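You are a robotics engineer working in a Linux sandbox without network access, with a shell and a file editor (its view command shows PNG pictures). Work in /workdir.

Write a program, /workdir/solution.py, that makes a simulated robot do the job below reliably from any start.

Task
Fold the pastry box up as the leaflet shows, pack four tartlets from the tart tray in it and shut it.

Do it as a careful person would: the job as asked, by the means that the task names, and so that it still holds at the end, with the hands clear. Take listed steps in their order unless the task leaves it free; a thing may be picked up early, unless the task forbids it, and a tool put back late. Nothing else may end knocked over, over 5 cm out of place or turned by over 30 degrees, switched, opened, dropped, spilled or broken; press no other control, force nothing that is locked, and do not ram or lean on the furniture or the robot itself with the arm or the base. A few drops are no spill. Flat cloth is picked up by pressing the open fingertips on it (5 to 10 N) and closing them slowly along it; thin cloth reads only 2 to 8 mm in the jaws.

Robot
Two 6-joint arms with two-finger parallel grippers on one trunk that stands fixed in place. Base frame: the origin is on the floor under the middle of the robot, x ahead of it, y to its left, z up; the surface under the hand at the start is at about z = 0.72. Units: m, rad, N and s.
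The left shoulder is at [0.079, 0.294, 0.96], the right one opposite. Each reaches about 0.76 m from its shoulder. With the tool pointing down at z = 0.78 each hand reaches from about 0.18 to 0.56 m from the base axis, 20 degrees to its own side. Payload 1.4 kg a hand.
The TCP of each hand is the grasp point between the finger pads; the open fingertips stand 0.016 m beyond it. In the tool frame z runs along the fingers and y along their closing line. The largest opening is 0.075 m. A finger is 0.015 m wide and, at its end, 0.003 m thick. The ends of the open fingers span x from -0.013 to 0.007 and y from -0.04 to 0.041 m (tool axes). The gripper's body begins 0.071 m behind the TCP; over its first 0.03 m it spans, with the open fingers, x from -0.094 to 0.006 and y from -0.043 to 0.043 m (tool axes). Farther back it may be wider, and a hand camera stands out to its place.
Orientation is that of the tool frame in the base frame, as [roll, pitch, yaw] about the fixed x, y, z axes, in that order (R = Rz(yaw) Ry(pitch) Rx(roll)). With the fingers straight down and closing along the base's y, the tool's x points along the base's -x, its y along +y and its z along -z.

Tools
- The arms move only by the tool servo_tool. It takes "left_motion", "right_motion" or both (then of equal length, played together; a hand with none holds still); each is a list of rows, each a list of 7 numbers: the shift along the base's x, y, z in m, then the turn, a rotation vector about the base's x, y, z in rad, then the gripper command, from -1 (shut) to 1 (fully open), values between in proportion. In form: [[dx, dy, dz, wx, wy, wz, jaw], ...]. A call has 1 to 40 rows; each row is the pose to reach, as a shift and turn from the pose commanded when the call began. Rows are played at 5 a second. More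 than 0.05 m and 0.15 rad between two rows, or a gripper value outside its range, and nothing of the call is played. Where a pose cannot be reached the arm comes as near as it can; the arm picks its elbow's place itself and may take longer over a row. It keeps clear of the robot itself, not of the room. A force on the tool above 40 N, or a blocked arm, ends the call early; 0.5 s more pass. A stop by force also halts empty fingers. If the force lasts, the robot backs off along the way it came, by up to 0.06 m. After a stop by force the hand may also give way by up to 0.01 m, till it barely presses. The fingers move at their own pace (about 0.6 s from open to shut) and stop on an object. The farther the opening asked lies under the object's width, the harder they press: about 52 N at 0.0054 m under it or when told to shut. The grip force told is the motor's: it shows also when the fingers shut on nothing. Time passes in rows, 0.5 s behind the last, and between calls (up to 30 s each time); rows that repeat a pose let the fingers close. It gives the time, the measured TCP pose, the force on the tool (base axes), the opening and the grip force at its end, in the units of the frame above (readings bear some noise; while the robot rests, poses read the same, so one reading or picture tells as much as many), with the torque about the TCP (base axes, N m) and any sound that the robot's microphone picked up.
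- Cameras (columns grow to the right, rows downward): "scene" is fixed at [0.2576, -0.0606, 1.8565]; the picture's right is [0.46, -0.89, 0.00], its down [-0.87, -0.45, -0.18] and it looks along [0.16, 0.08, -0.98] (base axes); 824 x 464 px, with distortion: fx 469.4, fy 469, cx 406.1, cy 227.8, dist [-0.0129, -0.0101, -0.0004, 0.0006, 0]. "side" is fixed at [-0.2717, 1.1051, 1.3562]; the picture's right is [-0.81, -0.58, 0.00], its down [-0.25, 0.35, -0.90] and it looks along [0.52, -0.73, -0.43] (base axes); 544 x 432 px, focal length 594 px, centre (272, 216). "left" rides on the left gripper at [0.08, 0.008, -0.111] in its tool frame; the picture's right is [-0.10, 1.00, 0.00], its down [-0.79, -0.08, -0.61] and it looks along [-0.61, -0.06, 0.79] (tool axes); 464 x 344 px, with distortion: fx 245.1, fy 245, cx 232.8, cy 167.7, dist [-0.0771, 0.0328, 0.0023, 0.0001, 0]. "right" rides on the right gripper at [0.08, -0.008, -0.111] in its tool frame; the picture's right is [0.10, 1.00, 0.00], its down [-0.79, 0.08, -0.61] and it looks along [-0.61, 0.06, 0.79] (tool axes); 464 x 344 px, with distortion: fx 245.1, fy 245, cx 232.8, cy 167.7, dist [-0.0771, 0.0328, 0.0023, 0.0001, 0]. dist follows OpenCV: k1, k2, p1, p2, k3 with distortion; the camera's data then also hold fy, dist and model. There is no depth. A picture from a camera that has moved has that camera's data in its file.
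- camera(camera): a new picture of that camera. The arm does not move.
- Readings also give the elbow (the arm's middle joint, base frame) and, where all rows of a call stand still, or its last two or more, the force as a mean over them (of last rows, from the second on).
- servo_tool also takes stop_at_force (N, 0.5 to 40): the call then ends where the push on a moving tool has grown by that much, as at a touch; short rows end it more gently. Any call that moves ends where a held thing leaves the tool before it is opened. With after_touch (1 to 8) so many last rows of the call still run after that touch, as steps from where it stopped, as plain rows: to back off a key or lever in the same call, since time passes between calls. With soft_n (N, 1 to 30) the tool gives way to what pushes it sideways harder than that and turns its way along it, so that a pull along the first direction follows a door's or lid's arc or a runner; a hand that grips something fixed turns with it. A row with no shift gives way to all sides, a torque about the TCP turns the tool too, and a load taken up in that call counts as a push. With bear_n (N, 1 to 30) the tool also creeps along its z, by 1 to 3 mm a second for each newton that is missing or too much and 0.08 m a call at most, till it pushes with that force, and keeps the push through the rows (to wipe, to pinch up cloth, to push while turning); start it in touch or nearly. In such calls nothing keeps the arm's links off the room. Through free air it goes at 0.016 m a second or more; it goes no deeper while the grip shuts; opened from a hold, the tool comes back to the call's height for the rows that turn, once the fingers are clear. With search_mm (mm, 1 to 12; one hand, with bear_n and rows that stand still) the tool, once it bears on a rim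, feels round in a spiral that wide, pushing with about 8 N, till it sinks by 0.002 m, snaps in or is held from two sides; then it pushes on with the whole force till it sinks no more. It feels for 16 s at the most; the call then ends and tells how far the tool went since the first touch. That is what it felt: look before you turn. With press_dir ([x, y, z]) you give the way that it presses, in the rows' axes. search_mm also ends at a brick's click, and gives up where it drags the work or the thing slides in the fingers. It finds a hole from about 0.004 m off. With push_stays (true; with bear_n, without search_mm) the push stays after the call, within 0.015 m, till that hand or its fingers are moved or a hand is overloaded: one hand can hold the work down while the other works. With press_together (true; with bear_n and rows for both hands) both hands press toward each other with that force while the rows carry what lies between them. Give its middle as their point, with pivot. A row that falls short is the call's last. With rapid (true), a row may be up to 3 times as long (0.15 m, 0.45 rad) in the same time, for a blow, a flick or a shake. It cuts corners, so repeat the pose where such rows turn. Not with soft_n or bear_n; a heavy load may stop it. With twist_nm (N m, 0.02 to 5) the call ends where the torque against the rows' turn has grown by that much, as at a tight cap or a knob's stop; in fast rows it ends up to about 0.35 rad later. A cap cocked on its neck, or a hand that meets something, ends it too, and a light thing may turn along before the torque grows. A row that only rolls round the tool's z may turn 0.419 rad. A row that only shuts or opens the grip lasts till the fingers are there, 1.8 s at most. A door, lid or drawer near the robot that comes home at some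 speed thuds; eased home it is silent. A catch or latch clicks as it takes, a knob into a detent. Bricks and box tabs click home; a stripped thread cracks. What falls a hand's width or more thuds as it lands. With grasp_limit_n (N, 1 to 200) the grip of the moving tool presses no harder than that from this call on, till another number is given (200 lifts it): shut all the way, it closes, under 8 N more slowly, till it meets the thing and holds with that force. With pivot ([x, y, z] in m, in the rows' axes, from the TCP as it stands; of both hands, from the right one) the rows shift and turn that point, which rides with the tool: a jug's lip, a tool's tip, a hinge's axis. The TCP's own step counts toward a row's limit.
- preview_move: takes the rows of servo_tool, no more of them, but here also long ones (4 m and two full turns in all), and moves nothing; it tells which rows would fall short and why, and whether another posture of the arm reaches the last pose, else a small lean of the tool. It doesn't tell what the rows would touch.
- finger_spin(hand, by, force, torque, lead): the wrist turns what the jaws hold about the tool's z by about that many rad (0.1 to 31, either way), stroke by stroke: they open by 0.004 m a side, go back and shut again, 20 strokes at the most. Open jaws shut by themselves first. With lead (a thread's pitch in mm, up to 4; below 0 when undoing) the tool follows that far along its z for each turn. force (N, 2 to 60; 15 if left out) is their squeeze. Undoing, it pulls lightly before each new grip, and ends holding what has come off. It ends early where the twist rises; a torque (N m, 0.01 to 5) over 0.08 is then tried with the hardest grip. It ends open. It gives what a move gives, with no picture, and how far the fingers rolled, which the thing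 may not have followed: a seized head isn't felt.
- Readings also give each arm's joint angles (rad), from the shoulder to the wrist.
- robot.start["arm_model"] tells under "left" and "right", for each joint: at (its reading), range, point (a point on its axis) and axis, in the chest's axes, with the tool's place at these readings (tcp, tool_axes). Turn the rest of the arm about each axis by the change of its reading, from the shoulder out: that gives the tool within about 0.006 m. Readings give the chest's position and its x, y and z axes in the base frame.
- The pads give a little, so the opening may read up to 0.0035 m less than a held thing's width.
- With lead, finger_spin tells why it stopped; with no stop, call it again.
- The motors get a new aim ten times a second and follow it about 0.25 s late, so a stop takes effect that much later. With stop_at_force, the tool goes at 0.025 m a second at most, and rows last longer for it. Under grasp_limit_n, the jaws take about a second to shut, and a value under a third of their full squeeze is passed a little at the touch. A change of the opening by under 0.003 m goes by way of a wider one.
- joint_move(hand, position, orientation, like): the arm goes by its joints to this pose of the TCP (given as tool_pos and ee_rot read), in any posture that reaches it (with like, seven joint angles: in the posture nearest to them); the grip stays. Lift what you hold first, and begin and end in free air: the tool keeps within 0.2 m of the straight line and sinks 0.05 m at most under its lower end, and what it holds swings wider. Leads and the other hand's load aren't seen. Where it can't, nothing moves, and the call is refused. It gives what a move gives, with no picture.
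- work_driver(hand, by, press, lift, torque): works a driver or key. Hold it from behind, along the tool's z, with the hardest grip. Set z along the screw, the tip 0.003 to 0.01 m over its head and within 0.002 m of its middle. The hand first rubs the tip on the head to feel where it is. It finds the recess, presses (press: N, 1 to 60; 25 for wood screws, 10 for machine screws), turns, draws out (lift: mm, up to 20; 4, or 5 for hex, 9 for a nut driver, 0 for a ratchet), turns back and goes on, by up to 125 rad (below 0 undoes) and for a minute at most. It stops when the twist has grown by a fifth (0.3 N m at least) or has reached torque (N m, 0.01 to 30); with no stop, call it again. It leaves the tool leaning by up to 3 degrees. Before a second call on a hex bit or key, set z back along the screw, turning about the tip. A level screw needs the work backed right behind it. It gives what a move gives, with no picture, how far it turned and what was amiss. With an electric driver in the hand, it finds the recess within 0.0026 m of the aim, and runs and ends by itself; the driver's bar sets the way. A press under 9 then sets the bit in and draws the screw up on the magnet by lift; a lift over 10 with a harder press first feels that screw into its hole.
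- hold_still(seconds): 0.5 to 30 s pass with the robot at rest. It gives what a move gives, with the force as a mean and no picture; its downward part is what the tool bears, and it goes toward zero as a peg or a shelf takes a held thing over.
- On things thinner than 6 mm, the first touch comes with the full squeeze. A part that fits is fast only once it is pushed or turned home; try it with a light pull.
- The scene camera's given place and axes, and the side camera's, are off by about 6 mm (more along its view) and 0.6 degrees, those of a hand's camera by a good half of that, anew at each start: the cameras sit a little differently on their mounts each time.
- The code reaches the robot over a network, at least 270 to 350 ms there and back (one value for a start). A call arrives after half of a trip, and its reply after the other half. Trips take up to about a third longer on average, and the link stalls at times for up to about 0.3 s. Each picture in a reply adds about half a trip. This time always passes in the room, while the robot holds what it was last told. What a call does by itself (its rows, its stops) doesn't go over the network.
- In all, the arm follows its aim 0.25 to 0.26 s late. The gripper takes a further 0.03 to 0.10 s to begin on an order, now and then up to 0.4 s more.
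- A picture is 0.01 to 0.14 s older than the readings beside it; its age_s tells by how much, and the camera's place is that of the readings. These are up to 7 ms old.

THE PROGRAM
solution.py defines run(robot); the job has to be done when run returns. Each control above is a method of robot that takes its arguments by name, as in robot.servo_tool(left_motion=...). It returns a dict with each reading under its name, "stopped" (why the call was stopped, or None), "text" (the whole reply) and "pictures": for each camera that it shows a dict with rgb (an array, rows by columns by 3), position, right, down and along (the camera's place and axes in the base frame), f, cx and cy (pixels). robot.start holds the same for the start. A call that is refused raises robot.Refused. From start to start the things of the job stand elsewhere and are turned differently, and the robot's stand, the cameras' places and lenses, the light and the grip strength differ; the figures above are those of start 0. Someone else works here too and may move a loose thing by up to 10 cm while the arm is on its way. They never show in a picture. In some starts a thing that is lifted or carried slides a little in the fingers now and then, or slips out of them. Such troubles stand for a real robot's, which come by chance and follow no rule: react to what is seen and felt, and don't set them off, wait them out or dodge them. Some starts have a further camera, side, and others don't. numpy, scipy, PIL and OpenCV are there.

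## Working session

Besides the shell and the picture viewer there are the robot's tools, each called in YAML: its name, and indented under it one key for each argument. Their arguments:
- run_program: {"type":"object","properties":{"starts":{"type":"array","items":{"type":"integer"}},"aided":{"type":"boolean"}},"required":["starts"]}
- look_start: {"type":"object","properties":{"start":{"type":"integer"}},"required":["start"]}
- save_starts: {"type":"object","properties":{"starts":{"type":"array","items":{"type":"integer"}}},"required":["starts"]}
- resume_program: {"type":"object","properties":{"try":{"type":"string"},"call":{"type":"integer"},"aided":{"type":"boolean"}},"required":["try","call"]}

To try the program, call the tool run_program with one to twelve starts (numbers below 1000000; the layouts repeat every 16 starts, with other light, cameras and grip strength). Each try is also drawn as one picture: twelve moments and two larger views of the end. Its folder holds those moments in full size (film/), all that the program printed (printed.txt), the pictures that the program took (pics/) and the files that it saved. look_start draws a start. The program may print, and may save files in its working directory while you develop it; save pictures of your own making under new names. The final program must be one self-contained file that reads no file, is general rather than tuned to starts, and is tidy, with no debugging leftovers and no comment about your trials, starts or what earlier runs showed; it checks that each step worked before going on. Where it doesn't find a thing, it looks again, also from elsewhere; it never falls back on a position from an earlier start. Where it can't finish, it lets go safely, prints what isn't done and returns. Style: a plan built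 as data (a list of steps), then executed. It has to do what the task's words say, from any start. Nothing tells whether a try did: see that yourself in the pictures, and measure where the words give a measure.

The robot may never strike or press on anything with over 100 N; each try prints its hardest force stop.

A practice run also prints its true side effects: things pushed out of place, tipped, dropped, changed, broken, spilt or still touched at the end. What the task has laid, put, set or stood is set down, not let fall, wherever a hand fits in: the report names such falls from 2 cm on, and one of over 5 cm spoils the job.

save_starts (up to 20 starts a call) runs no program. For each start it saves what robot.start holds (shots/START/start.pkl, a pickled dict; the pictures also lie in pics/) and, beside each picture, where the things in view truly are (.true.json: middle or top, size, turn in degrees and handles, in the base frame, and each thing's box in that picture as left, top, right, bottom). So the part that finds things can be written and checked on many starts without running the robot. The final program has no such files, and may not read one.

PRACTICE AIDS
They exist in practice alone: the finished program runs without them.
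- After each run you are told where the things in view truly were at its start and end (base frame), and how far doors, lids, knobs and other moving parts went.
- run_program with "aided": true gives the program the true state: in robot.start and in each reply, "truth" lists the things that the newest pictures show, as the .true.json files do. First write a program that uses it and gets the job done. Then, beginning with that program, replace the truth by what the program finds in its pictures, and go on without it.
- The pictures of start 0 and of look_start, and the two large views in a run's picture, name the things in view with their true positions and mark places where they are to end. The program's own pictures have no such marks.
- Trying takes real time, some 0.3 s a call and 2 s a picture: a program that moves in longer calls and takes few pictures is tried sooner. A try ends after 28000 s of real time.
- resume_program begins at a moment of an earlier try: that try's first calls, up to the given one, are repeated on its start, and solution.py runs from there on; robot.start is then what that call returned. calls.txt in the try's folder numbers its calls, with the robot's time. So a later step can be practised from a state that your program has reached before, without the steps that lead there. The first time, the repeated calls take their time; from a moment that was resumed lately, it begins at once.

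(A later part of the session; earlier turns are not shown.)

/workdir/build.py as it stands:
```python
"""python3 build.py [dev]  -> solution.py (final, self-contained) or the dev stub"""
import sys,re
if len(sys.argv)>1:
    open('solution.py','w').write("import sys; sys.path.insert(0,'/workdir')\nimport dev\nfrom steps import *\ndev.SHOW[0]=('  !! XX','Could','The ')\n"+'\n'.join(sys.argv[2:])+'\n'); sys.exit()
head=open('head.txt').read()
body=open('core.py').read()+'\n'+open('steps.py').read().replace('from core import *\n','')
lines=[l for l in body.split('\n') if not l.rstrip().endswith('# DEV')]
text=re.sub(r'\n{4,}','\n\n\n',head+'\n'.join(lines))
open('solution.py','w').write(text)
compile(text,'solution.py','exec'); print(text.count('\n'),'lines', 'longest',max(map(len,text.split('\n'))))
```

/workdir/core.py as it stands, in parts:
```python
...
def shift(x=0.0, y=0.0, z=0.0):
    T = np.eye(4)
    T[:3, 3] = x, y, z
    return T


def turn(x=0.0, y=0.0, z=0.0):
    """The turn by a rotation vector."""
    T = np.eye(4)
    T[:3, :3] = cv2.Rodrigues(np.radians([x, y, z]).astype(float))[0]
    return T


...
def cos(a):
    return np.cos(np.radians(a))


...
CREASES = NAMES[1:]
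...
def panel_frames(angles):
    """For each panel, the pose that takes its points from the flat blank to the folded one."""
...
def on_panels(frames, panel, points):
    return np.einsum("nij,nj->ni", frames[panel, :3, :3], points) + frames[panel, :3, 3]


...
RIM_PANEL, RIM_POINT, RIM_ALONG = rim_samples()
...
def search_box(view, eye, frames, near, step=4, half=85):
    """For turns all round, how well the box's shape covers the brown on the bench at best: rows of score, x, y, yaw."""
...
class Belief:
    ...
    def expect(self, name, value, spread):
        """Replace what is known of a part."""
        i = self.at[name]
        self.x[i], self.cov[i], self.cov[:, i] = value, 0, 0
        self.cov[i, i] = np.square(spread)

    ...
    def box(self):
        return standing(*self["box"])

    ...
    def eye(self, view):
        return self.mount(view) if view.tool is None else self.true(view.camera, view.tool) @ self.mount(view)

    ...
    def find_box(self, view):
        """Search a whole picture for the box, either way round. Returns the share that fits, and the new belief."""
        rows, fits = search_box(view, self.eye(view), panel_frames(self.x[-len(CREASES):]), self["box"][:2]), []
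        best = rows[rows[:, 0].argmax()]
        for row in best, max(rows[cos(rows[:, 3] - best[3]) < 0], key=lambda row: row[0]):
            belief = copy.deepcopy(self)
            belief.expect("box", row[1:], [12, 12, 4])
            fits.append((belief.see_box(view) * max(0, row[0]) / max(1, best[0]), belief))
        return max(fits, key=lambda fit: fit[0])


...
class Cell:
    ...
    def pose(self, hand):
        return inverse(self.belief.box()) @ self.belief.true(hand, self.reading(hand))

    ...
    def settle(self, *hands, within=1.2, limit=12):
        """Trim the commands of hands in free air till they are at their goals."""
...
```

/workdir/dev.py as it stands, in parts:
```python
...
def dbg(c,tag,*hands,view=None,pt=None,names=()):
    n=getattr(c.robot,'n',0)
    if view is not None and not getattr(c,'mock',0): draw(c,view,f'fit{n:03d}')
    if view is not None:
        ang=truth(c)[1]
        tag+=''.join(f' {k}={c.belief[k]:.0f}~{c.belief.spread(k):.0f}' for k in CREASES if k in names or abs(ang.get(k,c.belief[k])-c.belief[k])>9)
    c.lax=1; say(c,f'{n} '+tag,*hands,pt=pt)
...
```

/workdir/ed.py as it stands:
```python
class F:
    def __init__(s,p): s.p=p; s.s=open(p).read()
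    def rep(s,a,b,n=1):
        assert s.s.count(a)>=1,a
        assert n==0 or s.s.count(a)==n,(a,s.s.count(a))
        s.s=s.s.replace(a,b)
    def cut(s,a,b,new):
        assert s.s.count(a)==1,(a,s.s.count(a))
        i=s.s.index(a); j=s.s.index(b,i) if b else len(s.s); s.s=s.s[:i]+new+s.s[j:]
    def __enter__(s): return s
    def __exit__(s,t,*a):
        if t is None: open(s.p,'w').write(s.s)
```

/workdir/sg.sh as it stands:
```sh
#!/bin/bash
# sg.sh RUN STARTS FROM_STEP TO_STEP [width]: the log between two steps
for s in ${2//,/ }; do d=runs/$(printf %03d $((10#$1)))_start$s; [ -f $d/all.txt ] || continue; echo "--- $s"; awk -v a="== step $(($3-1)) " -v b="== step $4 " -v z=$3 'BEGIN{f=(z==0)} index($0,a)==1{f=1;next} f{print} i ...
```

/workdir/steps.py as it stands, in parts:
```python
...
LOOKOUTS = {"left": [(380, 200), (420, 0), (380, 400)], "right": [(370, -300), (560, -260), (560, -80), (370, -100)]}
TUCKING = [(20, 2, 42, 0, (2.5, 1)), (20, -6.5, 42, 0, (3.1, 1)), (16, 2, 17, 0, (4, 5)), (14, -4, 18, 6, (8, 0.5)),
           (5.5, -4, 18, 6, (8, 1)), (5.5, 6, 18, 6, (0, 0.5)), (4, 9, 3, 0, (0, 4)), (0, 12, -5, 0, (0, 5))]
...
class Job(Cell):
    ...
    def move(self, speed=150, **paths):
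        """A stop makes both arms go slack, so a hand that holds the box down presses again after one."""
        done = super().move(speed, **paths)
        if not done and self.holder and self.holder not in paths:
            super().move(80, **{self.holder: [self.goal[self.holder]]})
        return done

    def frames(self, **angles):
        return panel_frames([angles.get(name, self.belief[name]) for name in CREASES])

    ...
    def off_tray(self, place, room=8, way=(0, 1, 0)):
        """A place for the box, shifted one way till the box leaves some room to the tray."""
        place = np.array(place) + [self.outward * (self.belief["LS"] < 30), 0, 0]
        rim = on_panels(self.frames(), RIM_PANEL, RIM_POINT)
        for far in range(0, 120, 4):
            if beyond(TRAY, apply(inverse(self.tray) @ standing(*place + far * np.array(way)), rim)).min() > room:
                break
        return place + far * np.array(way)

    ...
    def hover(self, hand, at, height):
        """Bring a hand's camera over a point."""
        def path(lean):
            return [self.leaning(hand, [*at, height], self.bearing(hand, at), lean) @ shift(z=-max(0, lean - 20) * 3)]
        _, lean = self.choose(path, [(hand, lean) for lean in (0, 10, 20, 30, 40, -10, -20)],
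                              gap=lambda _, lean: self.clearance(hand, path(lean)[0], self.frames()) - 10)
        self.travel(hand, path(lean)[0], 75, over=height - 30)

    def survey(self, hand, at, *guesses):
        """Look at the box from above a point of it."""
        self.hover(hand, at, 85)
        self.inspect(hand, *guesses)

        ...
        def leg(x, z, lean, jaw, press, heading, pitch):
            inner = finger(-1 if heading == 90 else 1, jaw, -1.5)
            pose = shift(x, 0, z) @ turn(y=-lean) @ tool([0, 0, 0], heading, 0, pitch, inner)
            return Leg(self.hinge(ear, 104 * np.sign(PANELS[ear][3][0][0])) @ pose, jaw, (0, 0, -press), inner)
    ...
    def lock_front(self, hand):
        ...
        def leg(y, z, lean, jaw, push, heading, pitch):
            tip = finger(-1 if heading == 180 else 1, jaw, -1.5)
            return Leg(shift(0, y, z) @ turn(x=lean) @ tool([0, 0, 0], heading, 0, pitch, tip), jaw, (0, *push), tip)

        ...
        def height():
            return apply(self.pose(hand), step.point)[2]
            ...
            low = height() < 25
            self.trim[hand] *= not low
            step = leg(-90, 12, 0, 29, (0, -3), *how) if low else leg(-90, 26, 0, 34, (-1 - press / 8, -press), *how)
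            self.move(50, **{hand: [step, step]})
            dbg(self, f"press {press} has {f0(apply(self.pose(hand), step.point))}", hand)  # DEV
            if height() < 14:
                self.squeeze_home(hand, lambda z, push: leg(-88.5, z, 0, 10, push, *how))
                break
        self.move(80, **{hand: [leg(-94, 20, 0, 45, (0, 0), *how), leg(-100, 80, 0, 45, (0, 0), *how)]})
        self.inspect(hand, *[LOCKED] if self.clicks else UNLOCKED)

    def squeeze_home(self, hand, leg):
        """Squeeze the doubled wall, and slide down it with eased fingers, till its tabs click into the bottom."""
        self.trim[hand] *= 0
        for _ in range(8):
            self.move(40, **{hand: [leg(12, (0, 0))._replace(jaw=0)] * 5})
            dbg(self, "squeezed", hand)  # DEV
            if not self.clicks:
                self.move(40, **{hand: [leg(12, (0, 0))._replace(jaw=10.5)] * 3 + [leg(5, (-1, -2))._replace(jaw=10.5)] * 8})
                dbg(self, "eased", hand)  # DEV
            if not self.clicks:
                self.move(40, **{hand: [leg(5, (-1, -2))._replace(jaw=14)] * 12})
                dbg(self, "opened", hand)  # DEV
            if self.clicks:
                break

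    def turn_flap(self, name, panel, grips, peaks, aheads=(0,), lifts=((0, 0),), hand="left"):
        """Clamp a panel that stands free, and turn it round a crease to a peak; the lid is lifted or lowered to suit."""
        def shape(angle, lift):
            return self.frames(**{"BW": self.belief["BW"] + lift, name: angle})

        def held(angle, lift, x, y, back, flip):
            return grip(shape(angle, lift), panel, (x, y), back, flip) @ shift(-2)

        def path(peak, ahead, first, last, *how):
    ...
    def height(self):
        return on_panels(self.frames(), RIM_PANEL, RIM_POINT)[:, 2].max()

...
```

```bash
cd /workdir && DROP='RBE|LBE|RFE|LFE|FW|WT|IW|RS|LS|RW|LW' NOBOX=1 PAT='raw|aim|touch|choose right 1?[08]+ -?[0-9]+ slack' ./sg.sh 97 22,25,17,30 21 21 | sed -E 's/left [-0-9]+ [-0-9]+ [-0-9]+ \| r [-0-9]+ [-0-9]+ [-0-9]+//' | cut -c1-100; ls runs | tail -30
```

```text
--- 22
choose right 180 10 slack 15
512 touch -90 62 for -90 60 | r -2 -52 67 F 0 -2 1 w75  BW90 LID73 TUCK63 
513 raw -82 51  BW90 LID75 TUCK82 
513 aim -82 57 has -82 51  F 4 1 0 w75  BW90 LID75 TUCK82 
514 raw -74 51  BW90 LID74 TUCK98 
518 aim -74 54 has -74 52  F -0 -1 0 w75  BW90 LID74 TUCK98 
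519 raw -72 70  BW89 LID73 TUCK101 
522 aim -76 69 has -73 68  F 1 -1 4 w75  BW89 LID77 TUCK98 
523 raw -71 56  BW89 LID81 TUCK103 
523 aim -71 61 has -71 56  F 5 -3 -0 w75  BW89 LID81 TUCK103 
524 raw -71 37  BW89 LID88 TUCK105 
527 aim -73 37 has -71 37  F 2 -5 -0 w75  BW89 LID88 TUCK106 
528 raw -80 37  BW85 LID91 TUCK95 
528 aim -83 38 has -80 37  F 2 3 1 w74  BW85 LID91 TUCK95 
529 raw -87 48  BW86 LID92 TUCK86 
532 aim -85 49 has -86 48  F 4 1 2 w74  BW86 LID94 TUCK85 
533 raw -86 47  BW86 LID94 TUCK84 
536 aim -88 45 has -86 44  F 1 0 4 w74  BW86 LID96 TUCK83 
--- 25
choose right 180 10 slack 15
620 touch -91 64 for -90 61 | r -2 -54 68 F 1 -2 2 w74  BW90 LID73 TUCK67 
621 raw -83 54  BW90 LID75 TUCK87 
621 aim -82 57 has -83 54  F 1 -1 2 w74  BW90 LID75 TUCK87 
622 raw -74 50  BW90 LID74 TUCK106 
625 aim -74 54 has -73 53  F 3 -0 1 w74  BW90 LID74 TUCK106 
626 raw -69 75  BW90 LID68 TUCK112 
629 aim -76 69 has -70 77  F -1 -5 10 w74 g2  BW90 LID67 TUCK113 
630 raw -69 61  BW90 LID74 TUCK114 
630 aim -71 61 has -69 61  F 4 -4 2 w74  BW90 LID74 TUCK114 
631 raw -71 37  BW90 LID83 TUCK114 
635 aim -73 37 has -71 37  F 3 -5 1 w74  BW90 LID83 TUCK114 
636 raw -81 39  BW90 LID81 TUCK102 
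636 aim -83 38 has -81 39  F 2 1 1 w74  BW90 LID81 TUCK102 
637 raw -84 45  BW90 LID89 TUCK90 
640 aim -85 49 has -84 46  F 1 0 2 w74  BW90 LID90 TUCK90 
641 raw -84 46  BW90 LID91 TUCK89 
644 aim -88 45 has -84 45  F 1 1 4 w74  BW90 LID92 TUCK88 
--- 17
choose right 180 10 slack 17
478 touch -90 64 for -90 61 | r -2 -53 68 F 0 -1 1 w74  BW91 LID72 TUCK65 
479 raw -82 53  BW90 LID73 TUCK84 
479 aim -82 57 has -82 53  F 1 1 0 w74  BW90 LID73 TUCK84 
480 raw -73 52  BW90 LID72 TUCK100 
484 aim -74 54 has -73 54  F -3 -4 1 w74  BW90 LID70 TUCK97 
485 raw -72 70  BW90 LID71 TUCK106 
488 aim -76 69 has -72 70  F 2 -1 7 w75  BW90 LID72 TUCK105 
489 raw -72 54  BW90 LID78 TUCK106 
489 aim -71 61 has -72 54  F 1 -6 1 w75 g3  BW90 LID78 TUCK106 
490 raw -71 35  BW90 LID85 TUCK108 
494 aim -73 37 has -72 38  F -3 -9 1 w75 g2  BW90 LID83 TUCK110 
495 raw -80 39  BW90 LID84 TUCK98 
495 aim -83 38 has -80 39  F 2 2 2 w74  BW90 LID84 TUCK98 
496 raw -85 45  BW86 LID92 TUCK86 
499 aim -85 49 has -85 47  F 1 1 1 w74  BW86 LID92 TUCK86 
500 raw -85 47  BW86 LID93 TUCK86 
503 aim -88 45 has -86 44  F -0 -1 2 w74  BW86 LID95 TUCK84 
--- 30
choose right 180 10 slack 6
489 touch -92 63 for -91 62 | r -3 -55 67 F -4 -6 2 w75  BW91 LID73 TUCK60 
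490 raw -82 51  BW90 LID75 TUCK86 
490 aim -82 57 has -82 51  F 2 -1 1 w75  BW90 LID75 TUCK86 
491 raw -73 50  BW90 LID74 TUCK103 
495 aim -74 54 has -74 50  F -4 -5 1 w75  BW90 LID74 TUCK103 
496 raw -72 70  BW91 LID71 TUCK107 
499 aim -76 69 has -72 72  F 0 -3 8 w75  BW91 LID71 TUCK106 
500 raw -72 54  BW90 LID78 TUCK107 
500 aim -71 61 has -72 54  F 3 -6 2 w75  BW90 LID78 TUCK107 
501 raw -72 34  BW90 LID85 TUCK108 
505 aim -73 37 has -72 38  F -1 -7 1 w75  BW90 LID84 TUCK109 
506 raw -80 38  BW88 LID86 TUCK99 
506 aim -83 38 has -80 38  F 1 0 2 w75  BW88 LID86 TUCK99 
507 raw -84 42  BW86 LID94 TUCK85 
510 aim -85 49 has -87 43  F -4 -5 1 w75  BW86 LID96 TUCK84 
511 raw -87 43  BW86 LID96 TUCK83 
514 aim -88 45 has -87 44  F 1 -1 5 w74  BW86 LID96 TUCK83 
084_start7
085_start7
086_start7
087_start7
088_start7
089_start7
090_start7
091_start7
092_start7
093_start7
094_start7
095_start7
096_start16
096_start17
096_start18
096_start19
096_start20
096_start22
096_start25
096_start26
096_start27
096_start29
096_start30
096_start31
097_start16
097_start17
097_start22
097_start25
097_start29
097_start30
```

```bash
cd /workdir; DROP='RBE|LBE|RS|LS|BW|LID' NOBOX=1 N=75 ./sg.sh 97 22 13 13 | cut -c1-110; for s in 16 22 25 17 30; do echo $s $(grep -E '^== step (12|13|19|20|21) ' runs/097_start$s/all.txt | sed -E 's/.*step ([0-9]+).*call ([0-9]+).*/\1:\2/') $(grep -c squeezed runs/097_start$s/all.txt); done
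```

```text
--- 22
choose left 125 20 0 -15 1 slack 5
182 see 0.88  RFE78 LFE68 FW32 WT1 
184 around | l -0 -121 22 F 1 -2 -1 w29  RFE78 LFE68 FW32 WT1 
185 clamped | l 0 -117 26 F -1 2 2 w2 g59  RFE78 LFE68 FW36 WT10 IW4 
186 half | l 0 -122 8 F 0 -3 9 w2 g59  t1 RFE78 LFE67 FW8 WT74 IW6 
187 turned | l 1 -118 14 F -2 3 18 w2 g59  t1 RFE78 LFE67 FW23 WT93 IW11 
188 held | l 1 -118 14 F -0 2 15 w2 g59  t1 RFE78 LFE67 FW22 WT96 IW8 
189 back | l 1 -119 19 F 2 -1 1 w2 g59  RFE78 LFE67 FW22 WT73 IW3 
191 see 0.85 FW=22~4 WT=59~10 IW=2~11  RFE78 LFE67 FW24 WT55 IW1 
choose left 194 30 -74 slack 20
193 see 0.82  RFE78 LFE67 FW24 WT55 IW1 
194 pinned | l -4 40 -4 F 1 -0 23 w0 g45  RFE78 LFE67 FW24 WT55 
choose right 180 10 slack 13
196 see 0.74  RFE78 LFE67 FW24 WT55 IW1 
198 aim -126 8 has 1 -125 9 | r -0 -102 29 F -1 -1 -0 w62  RFE78 LFE67 FW24 WT55 IW1 
201 aim -108 23 has -0 -107 21 | r -1 -84 41 F 0 -0 -3 w62  RFE78 LFE70 FW43 WT55 IW1 
205 aim -91 31 has -1 -90 31 | r -2 -66 51 F 0 -5 -0 w62 g3  RFE88 LFE93 FW84 WT52 IW1 
207 aim -91 31 has -1 -90 32 | r -2 -73 45 F -0 -3 0 w42  RFE95 LFE101 FW87 WT64 IW4 
211 aim -91 31 has -1 -92 32 | r -2 -73 38 F -1 -2 4 w38  RFE98 LFE107 FW88 WT75 IW10 
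215 aim -91 30 has 0 -88 33 | r -1 -70 33 F 1 0 9 w36  RFE102 LFE112 FW91 WT85 IW14 
216 press 7 has 1 -86 32 | r -0 -68 31 F -1 -2 10 w35 g10  RFE90 LFE108 FW91 WT86 IW22 
217 press 9 has 1 -87 31 | r -0 -69 30 F -2 -3 11 w35 g8  RFE90 LFE107 FW91 WT86 IW22 
218 press 11 has 1 -87 30 | r 0 -70 29 F -1 1 11 w35 g6  RFE90 LFE106 FW91 WT86 IW25 
219 press 13 has -1 -94 5 | r -2 -77 4 F 2 5 9 w34  RFE90 LFE90 FW90 WT98 IW51 
220 squeezed | r -1 -82 6 F 2 4 -2 w8 g35  RFE90 LFE90 FW90 WT70 IW110 
221 eased | r -1 -83 6 F -1 2 2 w10  RFE90 LFE90 FW90 WT70 IW108 
222 opened | r -1 -84 5 F 0 1 2 w13  RFE90 LFE90 FW90 WT70 IW107 
223 squeezed | r -1 -82 6 F 0 -0 -2 w8 g59  RFE90 LFE90 FW90 WT70 IW110 
224 eased | r -0 -83 7 F 0 2 2 w10  RFE90 LFE90 FW90 WT70 IW108 
225 opened | r -0 -84 5 F -1 0 2 w13  RFE90 LFE90 FW90 WT70 IW106 
226 squeezed | r -2 -82 6 F -0 0 -3 w8 g29  RFE90 LFE90 FW90 WT70 IW110 
227 eased | r -1 -83 5 F 1 0 2 w10  RFE90 LFE90 FW90 WT70 IW108 
228 opened | r -1 -84 5 F -1 0 3 w13  RFE90 LFE90 FW90 WT70 IW108 
229 squeezed | r -1 -83 6 F 0 2 -2 w8 g59  RFE90 LFE90 FW90 WT71 IW110 
230 eased | r -1 -83 6 F 1 1 2 w10 g3  RFE90 LFE90 FW90 WT70 IW108 
231 opened | r -2 -84 5 F 0 2 3 w13  RFE90 LFE90 FW90 WT70 IW107 
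232 squeezed | r -2 -82 5 F 0 1 -2 w8 g21  RFE90 LFE90 FW90 WT71 IW110 
233 eased | r -1 -84 5 F -1 0 2 w11  RFE90 LFE90 FW90 WT70 IW108 
234 opened | r -1 -85 5 F 0 1 2 w14  RFE90 LFE90 FW90 WT70 IW108 
235 squeezed | r -3 -83 6 F 2 1 -2 w8 g59  RFE90 LFE90 FW90 WT70 IW110 
236 eased | r -1 -83 6 F -0 1 2 w10 g2  RFE90 LFE90 FW90 WT70 IW108 
237 opened | r -1 -84 5 F 0 2 1 w13  RFE89 LFE89 FW89 WT70 IW106 
238 squeezed | r -2 -83 5 F 0 1 -1 w8 g50  RFE90 LFE90 FW90 WT70 IW110 
239 eased | r -1 -83 8 F -2 -1 3 w10 g5  RFE90 LFE90 FW90 WT70 IW107 
240 opened | r -1 -83 5 F 0 0 0 w13  RFE89 LFE89 FW89 WT70 IW105 
241 squeezed | r -1 -83 6 F -0 -0 -2 w8 g45  RFE90 LFE90 FW90 WT70 IW110 
242 eased | r -1 -84 6 F 0 1 2 w10  RFE90 LFE90 FW90 WT74 IW105 
243 opened | r -1 -85 5 F 0 2 1 w14  RFE89 LFE89 FW89 WT75 IW104 
245 see 0.93 RFE=80~3 LFE=68~14 FW=84~3 WT=57~12 IW=108~15  RFE89 LFE90 FW89 WT75 IW104 
 !! 245 roll the inner wall over the ears and lock it failed: the tabs did not click
249 found 0.89 scene 385 178 -14  
choose left 0 slack 39
251 see 0.94 WT=54~11  RFE89 LFE89 FW89 WT75 IW103 
choose right 20 slack 26
254 see 0.77 FW=88~2 WT=70~15 IW=108~15  RFE89 LFE89 FW89 WT75 IW103 
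choose left 194 30 -75 slack 20
257 see 0.99  RFE89 LFE89 FW89 WT75 IW103 
258 pinned | l -2 42 -3 F -0 -1 22 w0 g45  RFE89 LFE89 FW89 WT75 IW103 
choose right 0 0 slack 5
260 see 0.93  RFE89 LFE89 FW89 WT76 IW103 
262 aim -98 31 has -0 -97 32 | r 1 -73 52 F -0 -1 0 w62  RFE89 LFE89 FW89 WT76 IW103 
264 aim -90 31 has 2 -90 31 | r 3 -66 51 F -3 -2 1 w62  RFE89 LFE89 FW89 WT76 IW103 
267 aim -91 31 has -0 -92 29 | r 1 -68 50 F 0 -0 0 w62  RFE89 LFE89 FW89 WT76 IW103 
270 aim -91 31 has 1 -91 31 | r 2 -75 44 F 0 1 -0 w42  RFE89 LFE89 FW89 WT77 IW102 
271 aim -91 31 has -2 -112 23 | r -0 -93 29 F -1 0 -0 w37  RFE89 LFE89 FW89 WT77 IW101 
272 aim -91 30 has -1 -112 19 | r 0 -94 20 F -0 -3 0 w36  RFE90 LFE90 FW89 WT77 IW101 
273 press 7 has -2 -94 6 | r -0 -79 5 F -0 -3 1 w29  RFE89 LFE89 FW89 WT78 IW101 
274 squeezed | r 1 -80 6 F 2 2 -2 w8 g59  RFE90 LFE90 FW90 WT77 IW103 
275 eased | r 1 -82 5 F 1 1 2 w10  RFE89 LFE89 FW89 WT78 IW100 
276 opened | r 1 -83 5 F -1 -0 2 w13  RFE89 LFE89 FW89 WT78 IW100 
277 squeezed | r 1 -82 6 F -1 -1 -2 w8 g54  RFE90 LFE90 FW90 WT79 IW102 
278 eased | r 2 -82 5 F 1 2 1 w10  RFE89 LFE89 FW89 WT79 IW100 
279 opened | r 1 -83 5 F -1 -0 2 w13  RFE89 LFE89 FW89 WT79 IW100 
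280 squeezed | r 1 -81 6 F -1 -1 -2 w8 g53  RFE89 LFE89 FW90 WT80 IW101 
281 eased | r 1 -82 5 F 0 1 1 w10  RFE89 LFE89 FW89 WT80 IW99 
16 12:175 13:235 19:350 20:430 21:553 3
22 12:180 13:290 19:394 20:488 21:542 13
25 12:317 13:372 19:499 20:594 21:650 3
17 12:193 13:249 19:368 20:450 21:509 5
30 12:183 13:238 19:383 20:461 21:520 4
```

```bash
cd /workdir && cat > p4.py <<'EOF'
from ed import F
with F('core.py') as f:
    f.cut('''        """Search a whole picture for the box, either way round.''','''            belief = copy.deepcopy(self)
            belief.expect("box", row[1:]''','''        """Search a whole picture for the box. Returns the share that fits, and the new belief.

        A flat blank may lie either way round. A folded box looks much alike from all sides, and is taken to keep its turn.
        """
        rows, fits = search_box(view, self.eye(view), panel_frames(self.x[-len(CREASES):]), self["box"][:2]), []
        if self["LS"] > 30:
            rows = rows[cos(rows[:, 3] - self["box"][2]) > 0.75]
        best = rows[rows[:, 0].argmax()]
        for row in [best, *sorted(rows[cos(rows[:, 3] - best[3]) < 0], key=lambda row: row[0])[-1:]]:
''')
with F('steps.py') as f:
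    f.rep('''        self.hover(hand, at, 85)
''','''        rim = on_panels(self.frames(), RIM_PANEL, RIM_POINT)
        self.hover(hand, at, max(85, rim[abs(rim[:, 1] - at[1]) < 55, 2].max() + 35))
''')
    f.cut('''        """Squeeze the doubled wall, and slide''','''    def turn_flap''','''        """Squeeze the doubled wall and press on its top, by turns, till its tabs click into the bottom."""
        def at(z, jaw, push=(0, 0)):
            return leg(z, push)._replace(jaw=jaw)
        for press in (14, 18, 22, 22):
            self.trim[hand] *= 0
            self.move(40, **{hand: [at(12, 0)] * 5})
            dbg(self, "squeezed", hand)  # DEV
            if not self.clicks:
                self.move(40, **{hand: [at(12, 10.5)] * 3 + [at(5, 10.5, (-1, -2))] * 6})
                dbg(self, "eased", hand)  # DEV
            if self.clicks:
                return
            self.move(80, **{hand: [at(12, 30), at(56, 30), at(56, 0), at(48, 0)]})
            self.settle(hand)
            self.move(40, **{hand: [at(41, 0), *[at(41, 0, (0, -press))] * 6]})
            dbg(self, "pressed", hand)  # DEV
            self.move(80, **{hand: [at(56, 0), at(56, 36), at(56, 36)]})
            if self.clicks:
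                return
            self.move(60, **{hand: [at(12, 36)]})

''')
    f.rep('''        self.move(80, **{hand: [leg(-94, 20, 0, 45, (0, 0), *how), leg(-100, 80, 0, 45, (0, 0), *how)]})''',
          '''        self.move(80, **{hand: [leg(-94, max(20, height()), 0, 45, (0, 0), *how), leg(-100, 80, 0, 45, (0, 0), *how)]})''')
EOF
python3 p4.py && grep -n "def cut" -A8 ed.py; python3 build.py dev "dev.LAST[0]=13" && cat solution.py; sed -n '/def squeeze_home/,/def turn_flap/p' steps.py; sed -n '/def find_box/,/return max/p' core.py
```

```text
7:    def cut(s,a,b,new):
8-        assert s.s.count(a)==1,(a,s.s.count(a))
9-        i=s.s.index(a); j=s.s.index(b,i) if b else len(s.s); s.s=s.s[:i]+new+s.s[j:]
10-    def __enter__(s): return s
11-    def __exit__(s,t,*a):
12-        if t is None: open(s.p,'w').write(s.s)
import sys; sys.path.insert(0,'/workdir')
import dev
from steps import *
dev.SHOW[0]=('  !! XX','Could','The ')
dev.LAST[0]=13
    def squeeze_home(self, hand, leg):
        """Squeeze the doubled wall and press on its top, by turns, till its tabs click into the bottom."""
        def at(z, jaw, push=(0, 0)):
            return leg(z, push)._replace(jaw=jaw)
        for press in (14, 18, 22, 22):
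            self.trim[hand] *= 0
            self.move(40, **{hand: [at(12, 0)] * 5})
            dbg(self, "squeezed", hand)  # DEV
            if not self.clicks:
                self.move(40, **{hand: [at(12, 10.5)] * 3 + [at(5, 10.5, (-1, -2))] * 6})
                dbg(self, "eased", hand)  # DEV
            if self.clicks:
                return
            self.move(80, **{hand: [at(12, 30), at(56, 30), at(56, 0), at(48, 0)]})
            self.settle(hand)
            self.move(40, **{hand: [at(41, 0), *[at(41, 0, (0, -press))] * 6]})
            dbg(self, "pressed", hand)  # DEV
            self.move(80, **{hand: [at(56, 0), at(56, 36), at(56, 36)]})
            if self.clicks:
                return
            self.move(60, **{hand: [at(12, 36)]})

    def turn_flap(self, name, panel, grips, peaks, aheads=(0,), lifts=((0, 0),), hand="left"):
    def find_box(self, view):
        """Search a whole picture for the box. Returns the share that fits, and the new belief.

        A flat blank may lie either way round. A folded box looks much alike from all sides, and is taken to keep its turn.
        """
        rows, fits = search_box(view, self.eye(view), panel_frames(self.x[-len(CREASES):]), self["box"][:2]), []
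        if self["LS"] > 30:
            rows = rows[cos(rows[:, 3] - self["box"][2]) > 0.75]
        best = rows[rows[:, 0].argmax()]
        for row in [best, *sorted(rows[cos(rows[:, 3] - best[3]) < 0], key=lambda row: row[0])[-1:]]:
            belief = copy.deepcopy(self)
            belief.expect("box", row[1:], [12, 12, 4])
            fits.append((belief.see_box(view) * max(0, row[0]) / max(1, best[0]), belief))
        return max(fits, key=lambda fit: fit[0])
```

resume_program:
  try: "097_start22"
  call: 180
  aided: true

```text
start 22: the program ran to its end; ended at 603 s after 74 calls; force stops 1, the hardest at 40 N; side effects: none; picture: runs/098_start22/film.png
truly, at the start (base frame, m): pastry box middle [0.465, 0.142, 0.721], turned -3.0 degrees; tartlet middle [0.422, -0.109, 0.733], turned -98.0 degrees; pastry box inside top [0.465, 0.144, 0.723], turned -3.0 degrees; tartlet middle [0.499, -0.111, 0.733], turned -75.0 degrees; tartlet middle [0.649, -0.132, 0.733], turned -29.0 degrees; tartlet middle [0.573, -0.13, 0.733], turned -52.0 degrees; pastry box left side middle [0.365, 0.148, 0.721], turned to 0.0 degrees (shut 90.0, open 0.0); pump valve middle [0.37, -0.507, 0.73], turned -90.0 degrees; pastry box left front ear middle [0.359, 0.042, 0.721], turned to 0.0 degrees (shut 90.0, open 0.0); pastry box left back ear middle [0.371, 0.252, 0.721], turned to 0.0 degrees (shut 90.0, open 0.0); seal ring middle [0.445, -0.507, 0.724], turned -90.0 degrees; pastry box front wall middle [0.459, 0.037, 0.721], turned to -0.0 degrees (shut 90.0, open 0.0); pastry box back wall middle [0.47, 0.247, 0.721], turned to -0.0 degrees (shut 90.0, open 0.0); pastry box wall top middle [0.457, 0.015, 0.721], turned to 0.0 degrees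 (shut 90.0, open 0.0); hopper lid middle [0.46, -0.407, 0.736], turned -90.0 degrees; seal ring middle [0.445, -0.582, 0.724], turned -90.0 degrees
truly, at the end (base frame, m): pastry box middle [0.395, 0.165, 0.721], turned -15.0 degrees; tartlet middle [0.422, -0.109, 0.733], turned -98.0 degrees; pastry box inside top [0.396, 0.167, 0.723], turned -15.0 degrees; tartlet middle [0.499, -0.111, 0.733], turned -75.0 degrees; tartlet middle [0.649, -0.132, 0.733], turned -29.0 degrees; tartlet middle [0.573, -0.13, 0.733], turned -52.0 degrees; pump valve middle [0.37, -0.507, 0.73], turned -90.0 degrees; pastry box left lid wing middle [0.362, 0.39, 0.722], turned to 0.1 degrees (shut 90.0, open 0.0); pastry box lid flap middle [0.474, 0.456, 0.722], turned to 0.0 degrees (shut 90.0, open 0.0); seal ring middle [0.445, -0.507, 0.724], turned -90.0 degrees; seal ring middle [0.445, -0.582, 0.724], turned -90.0 degrees; pastry box lid middle [0.449, 0.363, 0.721], turned to -0.0 degrees (shut 90.0, open 0.0); push bar middle [0.352, -0.75, 0.732], turned -90.0 degrees; pastry box left back ear middle [0.359, 0.266, 0.74], turned to 77.2 degrees (shut 90.0, open 0.0); dishcloth middle [0.415, 0.752, 0.725]; hopper lid middle [0.46, -0.407, 0.736], turned -90.0 degrees
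truly, parts that move: pastry box left side turns from 90 (shut) to 0 (open) degrees: 0 at the start, -0.3 to 136.3 on the way, 88.9 at the end; pastry box left front ear turns from 90 (shut) to 0 (open) degrees: 0 at the start, -2.3 to 130 on the way, 89.4 at the end; pastry box left back ear turns from 90 (shut) to 0 (open) degrees: 0 at the start, -1.9 to 150.1 on the way, 77.2 at the end; pastry box front wall turns from 90 (shut) to 0 (open) degrees: -0 at the start, -0 to 91.3 on the way, 89.2 at the end; pastry box back wall turns from 90 (shut) to 0 (open) degrees: -0 at the start, -1.3 to 1 on the way, 0 at the end; pastry box wall top turns from 90 (shut) to 0 (open) degrees: 0 at the start, 0 to 106.2 on the way, 90.3 at the end; pastry box left lid wing turns from 90 (shut) to 0 (open) degrees: 0 at the start, 0 to 0.1 on the way, 0.1 at the end; pastry box lid flap turns from 90 (shut) to 0 (open) degrees: 0 at the start, 0 to 0 on the way, 0 at the end
```

```bash
cd /workdir; ls runs | tail -2; d=$(ls -d runs/* | tail -1); sed -E 's/ +/ /g; s/\| box [-0-9]+ [-0-9]+ [-0-9]+ y[-0-9]+ t[0-9]+//; s/ (RBE|LBE|RS|LS|BW|LID)-?[0-9]+//g' $d/all.txt | tail -32 | cut -c1-120
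```

```text
097_start30
098_start22
190 back | l 1.2 -120.6 19.3 F 1 -0 -1 w2.0 g59  RFE78 LFE67 FW20 WT74 IW3 
192 see 0.89 FW=19~4 WT=64~10 IW=3~10  RFE78 LFE67 FW20 WT62 IW1 
choose left 194 30 -74 slack 20
194 see 0.86  RFE78 LFE67 FW20 WT62 IW1 
195 pinned | l -3.9 39.0 -4.0 F 1 -1 23 w0.2 g46  RFE78 LFE67 FW20 WT62 
choose right 180 10 slack 13
197 see 0.77  RFE78 LFE67 FW20 WT62 IW1 
199 aim -127 6 has 0 -126 7 | r -1.4 -102.8 27.1 F 1 -1 1 w62.0  RFE78 LFE67 FW20 WT62 IW1 
202 aim -108 22 has 0 -109 21 | r -1.0 -85.3 41.7 F 1 1 -2 w61.8  RFE78 LFE69 FW42 WT62 IW1 
206 aim -91 31 has -1 -90 31 | r -2.0 -66.4 51.5 F -3 -9 2 w62.3 g3  RFE88 LFE95 FW83 WT57 IW1 
208 aim -91 31 has -1 -90 31 | r -2.3 -74.2 44.6 F -0 -1 0 w42.4  RFE94 LFE103 FW86 WT66 IW3 
212 aim -91 31 has 1 -93 33 | r -0.3 -75.2 39.9 F -0 -1 6 w38.6 g2  RFE94 LFE106 FW85 WT76 IW8 
216 aim -91 30 has 1 -89 32 | r -0.6 -70.8 33.1 F 0 -1 8 w35.9  RFE100 LFE114 FW91 WT87 IW13 
217 press 7 has 1 -86 34 | r -0.1 -68.6 33.9 F -1 -3 11 w34.7 g8  RFE99 LFE113 FW91 WT87 IW15 
218 press 9 has 2 -86 34 | r 0.5 -68.7 33.8 F 1 1 13 w34.7 g8  RFE98 LFE112 FW91 WT87 IW15 
219 press 11 has 2 -87 33 | r 0.7 -69.6 32.9 F -0 0 14 w34.7 g8  RFE96 LFE112 FW91 WT87 IW15 
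220 press 13 has 2 -87 33 | r 1.0 -69.9 32.4 F 3 3 17 w35.0 g8  RFE94 LFE110 FW91 WT87 IW16 
221 press 16 has 2 -87 31 | r 0.5 -70.4 31.1 F 1 1 17 w34.6 g6  RFE92 LFE109 FW91 WT86 IW20 
 !! 222 stopped in row 3 (right hand): the force on the tool passed its limit at 40 N (the reading
223 press 19 has 1 -93 8 | r -0.6 -75.8 7.7 F -0 2 -0 w34.2 g4  RFE89 LFE89 FW87 WT94 IW42 
224 squeezed | r -1.9 -87.7 6.4 F 1 0 -1 w8.5 g59  RFE90 LFE90 FW90 WT72 IW109 
225 eased | r -1.9 -88.0 5.1 F 0 1 2 w11.0 g2  RFE90 LFE90 FW90 WT70 IW108 
230 pressed | r -2.6 -85.0 41.6 F 0 -1 15 w0.0 g43  RFE89 LFE90 FW90 WT70 IW107 
233 squeezed | r -3.0 -87.3 12.6 F -1 -0 0 w8.3 g59  RFE90 LFE90 FW90 WT70 IW110 
234 eased | r -1.7 -88.1 9.9 F -1 -0 2 w10.6 g2  RFE90 LFE90 FW90 WT70 IW108 
239 pressed | r -1.8 -83.4 39.9 F 0 0 18 w0.3 g40  RFE90 LFE90 FW90 WT70 IW107 
242 squeezed | r -2.7 -87.1 16.6 F 1 1 2 w8.3 g59  RFE90 LFE90 FW90 WT68 IW112 
243 eased | r -1.9 -87.9 14.1 F 1 0 3 w10.7  RFE90 LFE90 FW89 WT77 IW101 
 !! 247 heard: click, click
247 pressed | r -0.3 -83.7 37.1 F 0 -2 19 w0.0 g42  RFE90 LFE90 FW90 WT90 IW90 heard: click, click
250 see 0.98 RS=88~5 LS=88~15 RFE=89~15 LFE=89~15 FW=83~5 WT=64~12 IW=97~15  RFE89 LFE89 FW89 WT90 IW89 
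== step 13 roll_front [] call 251 t591  RFE89 LFE89 FW89 WT90 IW89 
```

```bash
cd /workdir && cat > p5.py <<'EOF'
from ed import F
with F('steps.py') as f:
    f.cut('''        """Squeeze the doubled wall and press''','''    def turn_flap''','''        """Squeeze the doubled wall and slide down it, then press on its top, till its tabs click into the bottom."""
        def at(z, jaw, push=(0, 0)):
            return leg(z, push)._replace(jaw=jaw)
        for jaw in (9, 8.3, 9.7, 9):
            self.trim[hand] *= 0
            self.move(60, **{hand: [at(22, 34)]})
            self.move(40, **{hand: [at(22, 0)] * 5})
            dbg(self, "squeezed", hand)  # DEV
            wall = self.pose(hand)[1, 3] - at(22, 0).pose[1, 3]
            if not self.clicks:
                self.move(40, **{hand: [at(22, jaw)] * 3})
                dbg(self, "eased", hand)  # DEV
                self.move(40, **{hand: [at(8, jaw, (0, -12))] * 4})
                dbg(self, "slid", hand)  # DEV
            if self.clicks:
                return
            top = [leg._replace(pose=shift(y=wall + 3.5) @ leg.pose) for leg in (at(50, 0), at(41, 0), at(41, 0, (0, -22)))]
            self.move(80, **{hand: [at(12, 30), at(56, 30), at(56, 0), top[0]]})
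            dbg(self, "off", hand)  # DEV
            self.settle(hand)
            self.move(40, **{hand: [top[1], *top[2:] * 4]})
            dbg(self, "pressed", hand)  # DEV
            self.move(80, **{hand: [at(56, 0), at(56, 34), at(56, 34)]})
            if self.clicks:
                return

''')
EOF
python3 p5.py; cat > last.sh <<'EOF'
#!/bin/bash
# last.sh N [width]: the tail of the newest run's log
d=$(ls -d /workdir/runs/* | tail -1); sed -E 's/ +/ /g; s/\| box [-0-9]+ [-0-9]+ [-0-9]+ y[-0-9]+ t[0-9]+//; s/ ('"${DROP:-RBE|LBE|RS|LS}"')-?[0-9]+//g; s/left [-0-9]+ [-0-9]+ [-0-9]+ \| r [-0-9.]+ [-0-9.]+ [-0-9.]+//' $d/all.txt | grep -E "${PAT:-.}" | tail -$1 | cut -c1-${2:-120}
EOF
chmod +x last.sh
```

```text
(no output)
```

resume_program:
  try: "097_start22"
  call: 180
  aided: true

```text
start 22: the program ran to its end; ended at 661 s after 100 calls; force stops 0; side effects: none; picture: runs/099_start22/film.png
truly, at the start (base frame, m): pastry box middle [0.465, 0.142, 0.721], turned -3.0 degrees; tartlet middle [0.422, -0.109, 0.733], turned -98.0 degrees; pastry box inside top [0.465, 0.144, 0.723], turned -3.0 degrees; tartlet middle [0.499, -0.111, 0.733], turned -75.0 degrees; tartlet middle [0.649, -0.132, 0.733], turned -29.0 degrees; tartlet middle [0.573, -0.13, 0.733], turned -52.0 degrees; pastry box left side middle [0.365, 0.148, 0.721], turned to 0.0 degrees (shut 90.0, open 0.0); pump valve middle [0.37, -0.507, 0.73], turned -90.0 degrees; pastry box left front ear middle [0.359, 0.042, 0.721], turned to 0.0 degrees (shut 90.0, open 0.0); pastry box left back ear middle [0.371, 0.252, 0.721], turned to 0.0 degrees (shut 90.0, open 0.0); seal ring middle [0.445, -0.507, 0.724], turned -90.0 degrees; pastry box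 front wall middle [0.459, 0.037, 0.721], turned to -0.0 degrees (shut 90.0, open 0.0); pastry box back wall middle [0.47, 0.247, 0.721], turned to -0.0 degrees (shut 90.0, open 0.0); pastry box wall top middle [0.457, 0.015, 0.721], turned to 0.0 degrees (shut 90.0, open 0.0); hopper lid middle [0.46, -0.407, 0.736], turned -90.0 degrees; seal ring middle [0.445, -0.582, 0.724], turned -90.0 degrees
truly, at the end (base frame, m): pastry box middle [0.4, 0.171, 0.721], turned -15.0 degrees; tartlet middle [0.422, -0.109, 0.733], turned -98.0 degrees; pastry box inside top [0.4, 0.172, 0.723], turned -15.0 degrees; tartlet middle [0.499, -0.111, 0.733], turned -75.0 degrees; tartlet middle [0.649, -0.132, 0.733], turned -29.0 degrees; tartlet middle [0.573, -0.13, 0.733], turned -52.0 degrees; pump valve middle [0.37, -0.507, 0.73], turned -90.0 degrees; pastry box left lid wing middle [0.364, 0.395, 0.722], turned to 0.1 degrees (shut 90.0, open 0.0); pastry box lid flap middle [0.475, 0.462, 0.722], turned to 0.0 degrees (shut 90.0, open 0.0); seal ring middle [0.445, -0.507, 0.724], turned -90.0 degrees; seal ring middle [0.445, -0.582, 0.724], turned -90.0 degrees; pastry box lid middle [0.451, 0.369, 0.722], turned to -0.2 degrees (shut 90.0, open 0.0); pastry box left back ear middle [0.362, 0.271, 0.74], turned to 77.1 degrees (shut 90.0, open 0.0); push bar middle [0.352, -0.75, 0.732], turned -90.0 degrees; hopper lid middle [0.46, -0.407, 0.736], turned -90.0 degrees; dishcloth middle [0.415, 0.752, 0.725]
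truly, parts that move: pastry box left side turns from 90 (shut) to 0 (open) degrees: 0 at the start, 0 to 92.2 on the way, 88.2 at the end; pastry box left front ear turns from 90 (shut) to 0 (open) degrees: 0 at the start, 0 to 119.1 on the way, 89.4 at the end; pastry box left back ear turns from 90 (shut) to 0 (open) degrees: 0 at the start, 0 to 77.4 on the way, 77.1 at the end; pastry box front wall turns from 90 (shut) to 0 (open) degrees: -0 at the start, -0 to 91.5 on the way, 89.2 at the end; pastry box back wall turns from 90 (shut) to 0 (open) degrees: -0 at the start, -1 to 0.3 on the way, 0.2 at the end; pastry box wall top turns from 90 (shut) to 0 (open) degrees: 0 at the start, 0 to 116.1 on the way, 84.5 at the end; pastry box right back ear turns from 90 (shut) to 0 (open) degrees: 81 at the start, 80.7 to 81 on the way, 80.7 at the end; pastry box left lid wing turns from 90 (shut) to 0 (open) degrees: 0.1 at the start, 0.1 to 0.1 on the way, 0.1 at the end
```

```bash
cd /workdir; ./last.sh 22
```

```text
choose right 20 slack 25
245 see 0.78 LFE=70~13 FW=53~1 WT=42~8 IW=42~9  RFE84 LFE79 FW52 WT68 IW9 
choose left 193 30 -76 slack 20
248 see 0.92 LFE=69~13 WT=44~7 IW=38~8  RFE84 LFE79 FW52 WT68 IW9 
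249 pinned | l -4.6 40.5 -3.9 F 1 -0 24 w0.0 g44  RFE84 LFE79 FW51 WT68 IW9 
choose right 180 10 slack 10
251 see 0.69 WT=43~7 IW=38~7  RFE84 LFE79 FW51 WT68 IW9 
253 aim -115 25 has 0 -113 25 | r -1.2 -90.3 45.3 F -1 0 1 w62.7  RFE84 LFE79 FW51 WT68 IW9 
254 aim -100 28 has 1 -100 27 | r -0.5 -76.5 47.6 F 1 -1 0 w62.7  RFE84 LFE80 FW55 WT68 IW9 
257 aim -91 31 has 0 -91 30 | r -1.2 -67.7 50.9 F -1 -3 1 w62.7  RFE87 LFE85 FW74 WT68 IW9 
260 aim -91 31 has -0 -92 29 | r -1.7 -75.4 42.5 F 2 1 1 w42.4  RFE88 LFE88 FW81 WT66 IW14 
264 aim -91 31 has 0 -94 26 | r -1.6 -76.1 32.9 F -0 -2 4 w37.9  RFE88 LFE88 FW81 WT86 IW18 
267 aim -91 30 has 0 -92 31 | r -1.3 -74.3 32.6 F 0 -1 4 w35.4  RFE89 LFE89 FW84 WT93 IW20 
268 press 7 has 1 -89 32 | r -1.0 -71.8 31.5 F 1 -1 6 w33.7  RFE89 LFE89 FW84 WT92 IW26 
269 press 9 has 1 -90 25 | r -0.5 -73.4 25.1 F 0 0 4 w33.8  RFE89 LFE89 FW87 WT97 IW31 
270 press 11 has 2 -89 11 | r 0.3 -71.9 11.4 F 0 1 2 w34.0 g2  RFE89 LFE89 FW88 WT98 IW40 
272 squeezed | r -0.5 -81.9 10.0 F 1 3 -1 w8.4 g58  RFE90 LFE90 FW90 WT71 IW109 
273 eased | r -0.3 -81.6 16.8 F 1 3 -2 w8.8 g26  RFE90 LFE90 FW90 WT71 IW109 
 !! 274 heard: click, click
274 slid | r -2.2 -82.5 5.9 F -0 -0 10 w9.1 g7  RFE90 LFE90 FW89 WT84 IW96 heard: click, click
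276 see 0.92 RS=82~7 LS=89~15 RFE=86~1 LFE=86~1 FW=89~1 WT=79~15 IW=97~15  RFE89 LFE89 FW89 WT84 IW94 
== step 13 roll_front [] call 277 t649  RFE89 LFE89 FW89 WT84 IW94 
```

```bash
cd /workdir; ./last.sh 70 | head -48
```

```text
resumed 097_start22/state_0180.pkl 0.0007
choose left 125 20 0 -15 1 slack 5
182 see 0.77  RFE78 LFE68 FW32 WT1 
186 around | l -0.3 -120.2 21.0 F -0 -1 -0 w29.9  RFE78 LFE68 FW32 WT1 
187 clamped | l 1.7 -114.8 27.2 F -1 2 1 w2.4 g59  RFE78 LFE71 FW42 WT7 IW-1 
188 half | l 2.1 -103.5 30.6 F -3 -0 23 w2.4 g59  RFE84 LFE81 FW68 WT15 IW-1 
190 see 0.81  RFE78 LFE67 FW35 WT3 
194 around | l -0.6 -120.0 25.6 F 1 -1 -0 w29.4  RFE78 LFE67 FW33 WT2 
195 clamped | l 0.5 -115.8 28.6 F -3 3 2 w2.3 g59  RFE78 LFE67 FW35 WT13 IW7 
196 half | l 0.3 -120.3 5.8 F -3 -1 10 w2.2 g59  RFE78 LFE67 WT82 IW7 BW-1 
197 turned | l 0.5 -114.6 4.0 F -2 -0 8 w2.0 g59  RFE78 LFE73 WT116 IW7 BW-1 
198 held | l 0.6 -114.4 3.9 F -1 -0 7 w2.0 g59  RFE78 LFE73 WT116 IW7 BW-1 
199 back | l 0.4 -117.4 19.1 F 1 1 -0 w2.1 g59  RFE78 LFE67 FW16 WT77 IW3 
201 see 0.92 FW=15~4 WT=69~10 IW=6~10  RFE78 LFE67 FW16 WT68 IW1 
choose left 193 30 -75 slack 20
203 see 0.85  RFE78 LFE67 FW16 WT68 IW1 
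204 pinned | l -4.4 40.5 -4.1 F 2 -1 24 w0.0 g45  RFE78 LFE67 FW16 WT68 
choose right 180 10 slack 11
206 see 0.79  RFE78 LFE67 FW16 WT68 IW1 
210 aim -127 4 has 1 -126 5 | r -0.4 -103.2 25.4 F 1 -1 1 w62.1  RFE78 LFE67 FW16 WT68 IW1 
212 aim -110 21 has 0 -111 20 | r -1.1 -87.6 40.0 F -0 -2 -0 w62.1  RFE78 LFE67 FW34 WT68 IW1 
215 aim -91 31 has -0 -92 32 | r -1.5 -68.5 52.4 F 1 -6 0 w62.3 g3  RFE86 LFE84 FW73 WT66 IW1 
219 aim -91 31 has -1 -93 31 | r -2.5 -76.7 43.7 F -2 -2 2 w42.3  RFE87 LFE93 FW77 WT74 IW4 
223 aim -91 31 has 1 -91 32 | r -0.4 -73.8 39.0 F -2 -3 9 w38.0 g3  RFE96 LFE106 FW83 WT78 IW8 
227 aim -91 30 has 2 -87 32 | r 1.0 -69.4 33.1 F -0 -1 10 w36.9 g5  RFE106 LFE118 FW91 WT88 IW10 
228 press 7 has 1 -84 34 | r -0.3 -67.2 34.0 F -1 -2 11 w36.3 g12  RFE101 LFE118 FW91 WT87 IW13 
229 press 9 has 1 -84 34 | r -0.1 -67.2 33.9 F 1 1 13 w35.9 g11  RFE98 LFE117 FW91 WT86 IW13 
230 press 11 has 0 -85 33 | r -1.0 -68.0 33.0 F -2 -4 14 w35.8 g11  RFE96 LFE116 FW91 WT87 IW14 
231 press 13 has 2 -85 33 | r 0.7 -68.4 33.0 F 0 0 17 w35.8 g11  RFE93 LFE115 FW91 WT87 IW14 
232 press 16 has 2 -86 32 | r 0.9 -69.1 32.3 F -0 0 20 w35.8 g10  RFE90 LFE114 FW91 WT87 IW15 
233 press 19 has 2 -87 31 | r 0.7 -70.4 30.9 F -0 0 21 w35.2 g9  RFE90 LFE112 FW91 WT86 IW16 
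234 press 22 has 2 -89 29 | r 0.4 -71.9 28.8 F 1 1 24 w35.2 g9  RFE90 LFE111 FW91 WT85 IW20 
236 see 0.92 LFE=69~14 FW=59~4 WT=59~9 IW=55~10  RFE84 LFE79 FW52 WT68 IW9 
 !! 236 roll the inner wall over the ears and lock it failed: the tabs did not click
240 found 0.94 scene 390 178 -13  
choose left 0 slack 42
242 see 0.94 IW=52~7  RFE84 LFE79 FW52 WT68 IW9 
choose right 20 slack 25
245 see 0.78 LFE=70~13 FW=53~1 WT=42~8 IW=42~9  RFE84 LFE79 FW52 WT68 IW9 
choose left 193 30 -76 slack 20
248 see 0.92 LFE=69~13 WT=44~7 IW=38~8  RFE84 LFE79 FW52 WT68 IW9 
249 pinned | l -4.6 40.5 -3.9 F 1 -0 24 w0.0 g44  RFE84 LFE79 FW51 WT68 IW9 
choose right 180 10 slack 10
251 see 0.69 WT=43~7 IW=38~7  RFE84 LFE79 FW51 WT68 IW9 
253 aim -115 25 has 0 -113 25 | r -1.2 -90.3 45.3 F -1 0 1 w62.7  RFE84 LFE79 FW51 WT68 IW9 
254 aim -100 28 has 1 -100 27 | r -0.5 -76.5 47.6 F 1 -1 0 w62.7  RFE84 LFE80 FW55 WT68 IW9 
257 aim -91 31 has 0 -91 30 | r -1.2 -67.7 50.9 F -1 -3 1 w62.7  RFE87 LFE85 FW74 WT68 IW9 
260 aim -91 31 has -0 -92 29 | r -1.7 -75.4 42.5 F 2 1 1 w42.4  RFE88 LFE88 FW81 WT66 IW14 
```

```bash
cd /workdir && cat > p6.py <<'EOF'
from ed import F
with F('steps.py') as f:
    f.cut('''        """Squeeze the doubled wall and slide down it, then''','''    def turn_flap''','''        """Squeeze the doubled wall, and slide down it with eased fingers, till its tabs click into the bottom."""
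        def at(z, jaw, push=(0, 0)):
            return leg(z, push)._replace(jaw=jaw)
        self.trim[hand] *= 0
        for jaw in (9, 8.4, 9.6, 9, 7.8, 10.2):
            self.move(40, **{hand: [at(20, 0)] * 5})
            dbg(self, "squeezed", hand)  # DEV
            if not self.clicks:
                self.move(40, **{hand: [at(20, jaw)] * 3 + [at(8, jaw, (0, -12))] * 4})
                dbg(self, "slid", hand)  # DEV
            if self.clicks:
                return
            self.move(60, **{hand: [at(8, 20), at(24, 20)]})

''')
    f.rep('''leg(-94, max(20, height()), 0, 45''','''leg(-94, 20, 0, 45''')
    f.rep('''(20, -6.5, 42, 0, (3.1, 1)), (16, 2, 17, 0, (4, 5))''','''(20, -5.5, 42, 0, (3, 1)), (16, 2, 17, 0, (3.1, 5))''')
EOF
python3 p6.py && python3 build.py dev
```

```text
(no output)
```

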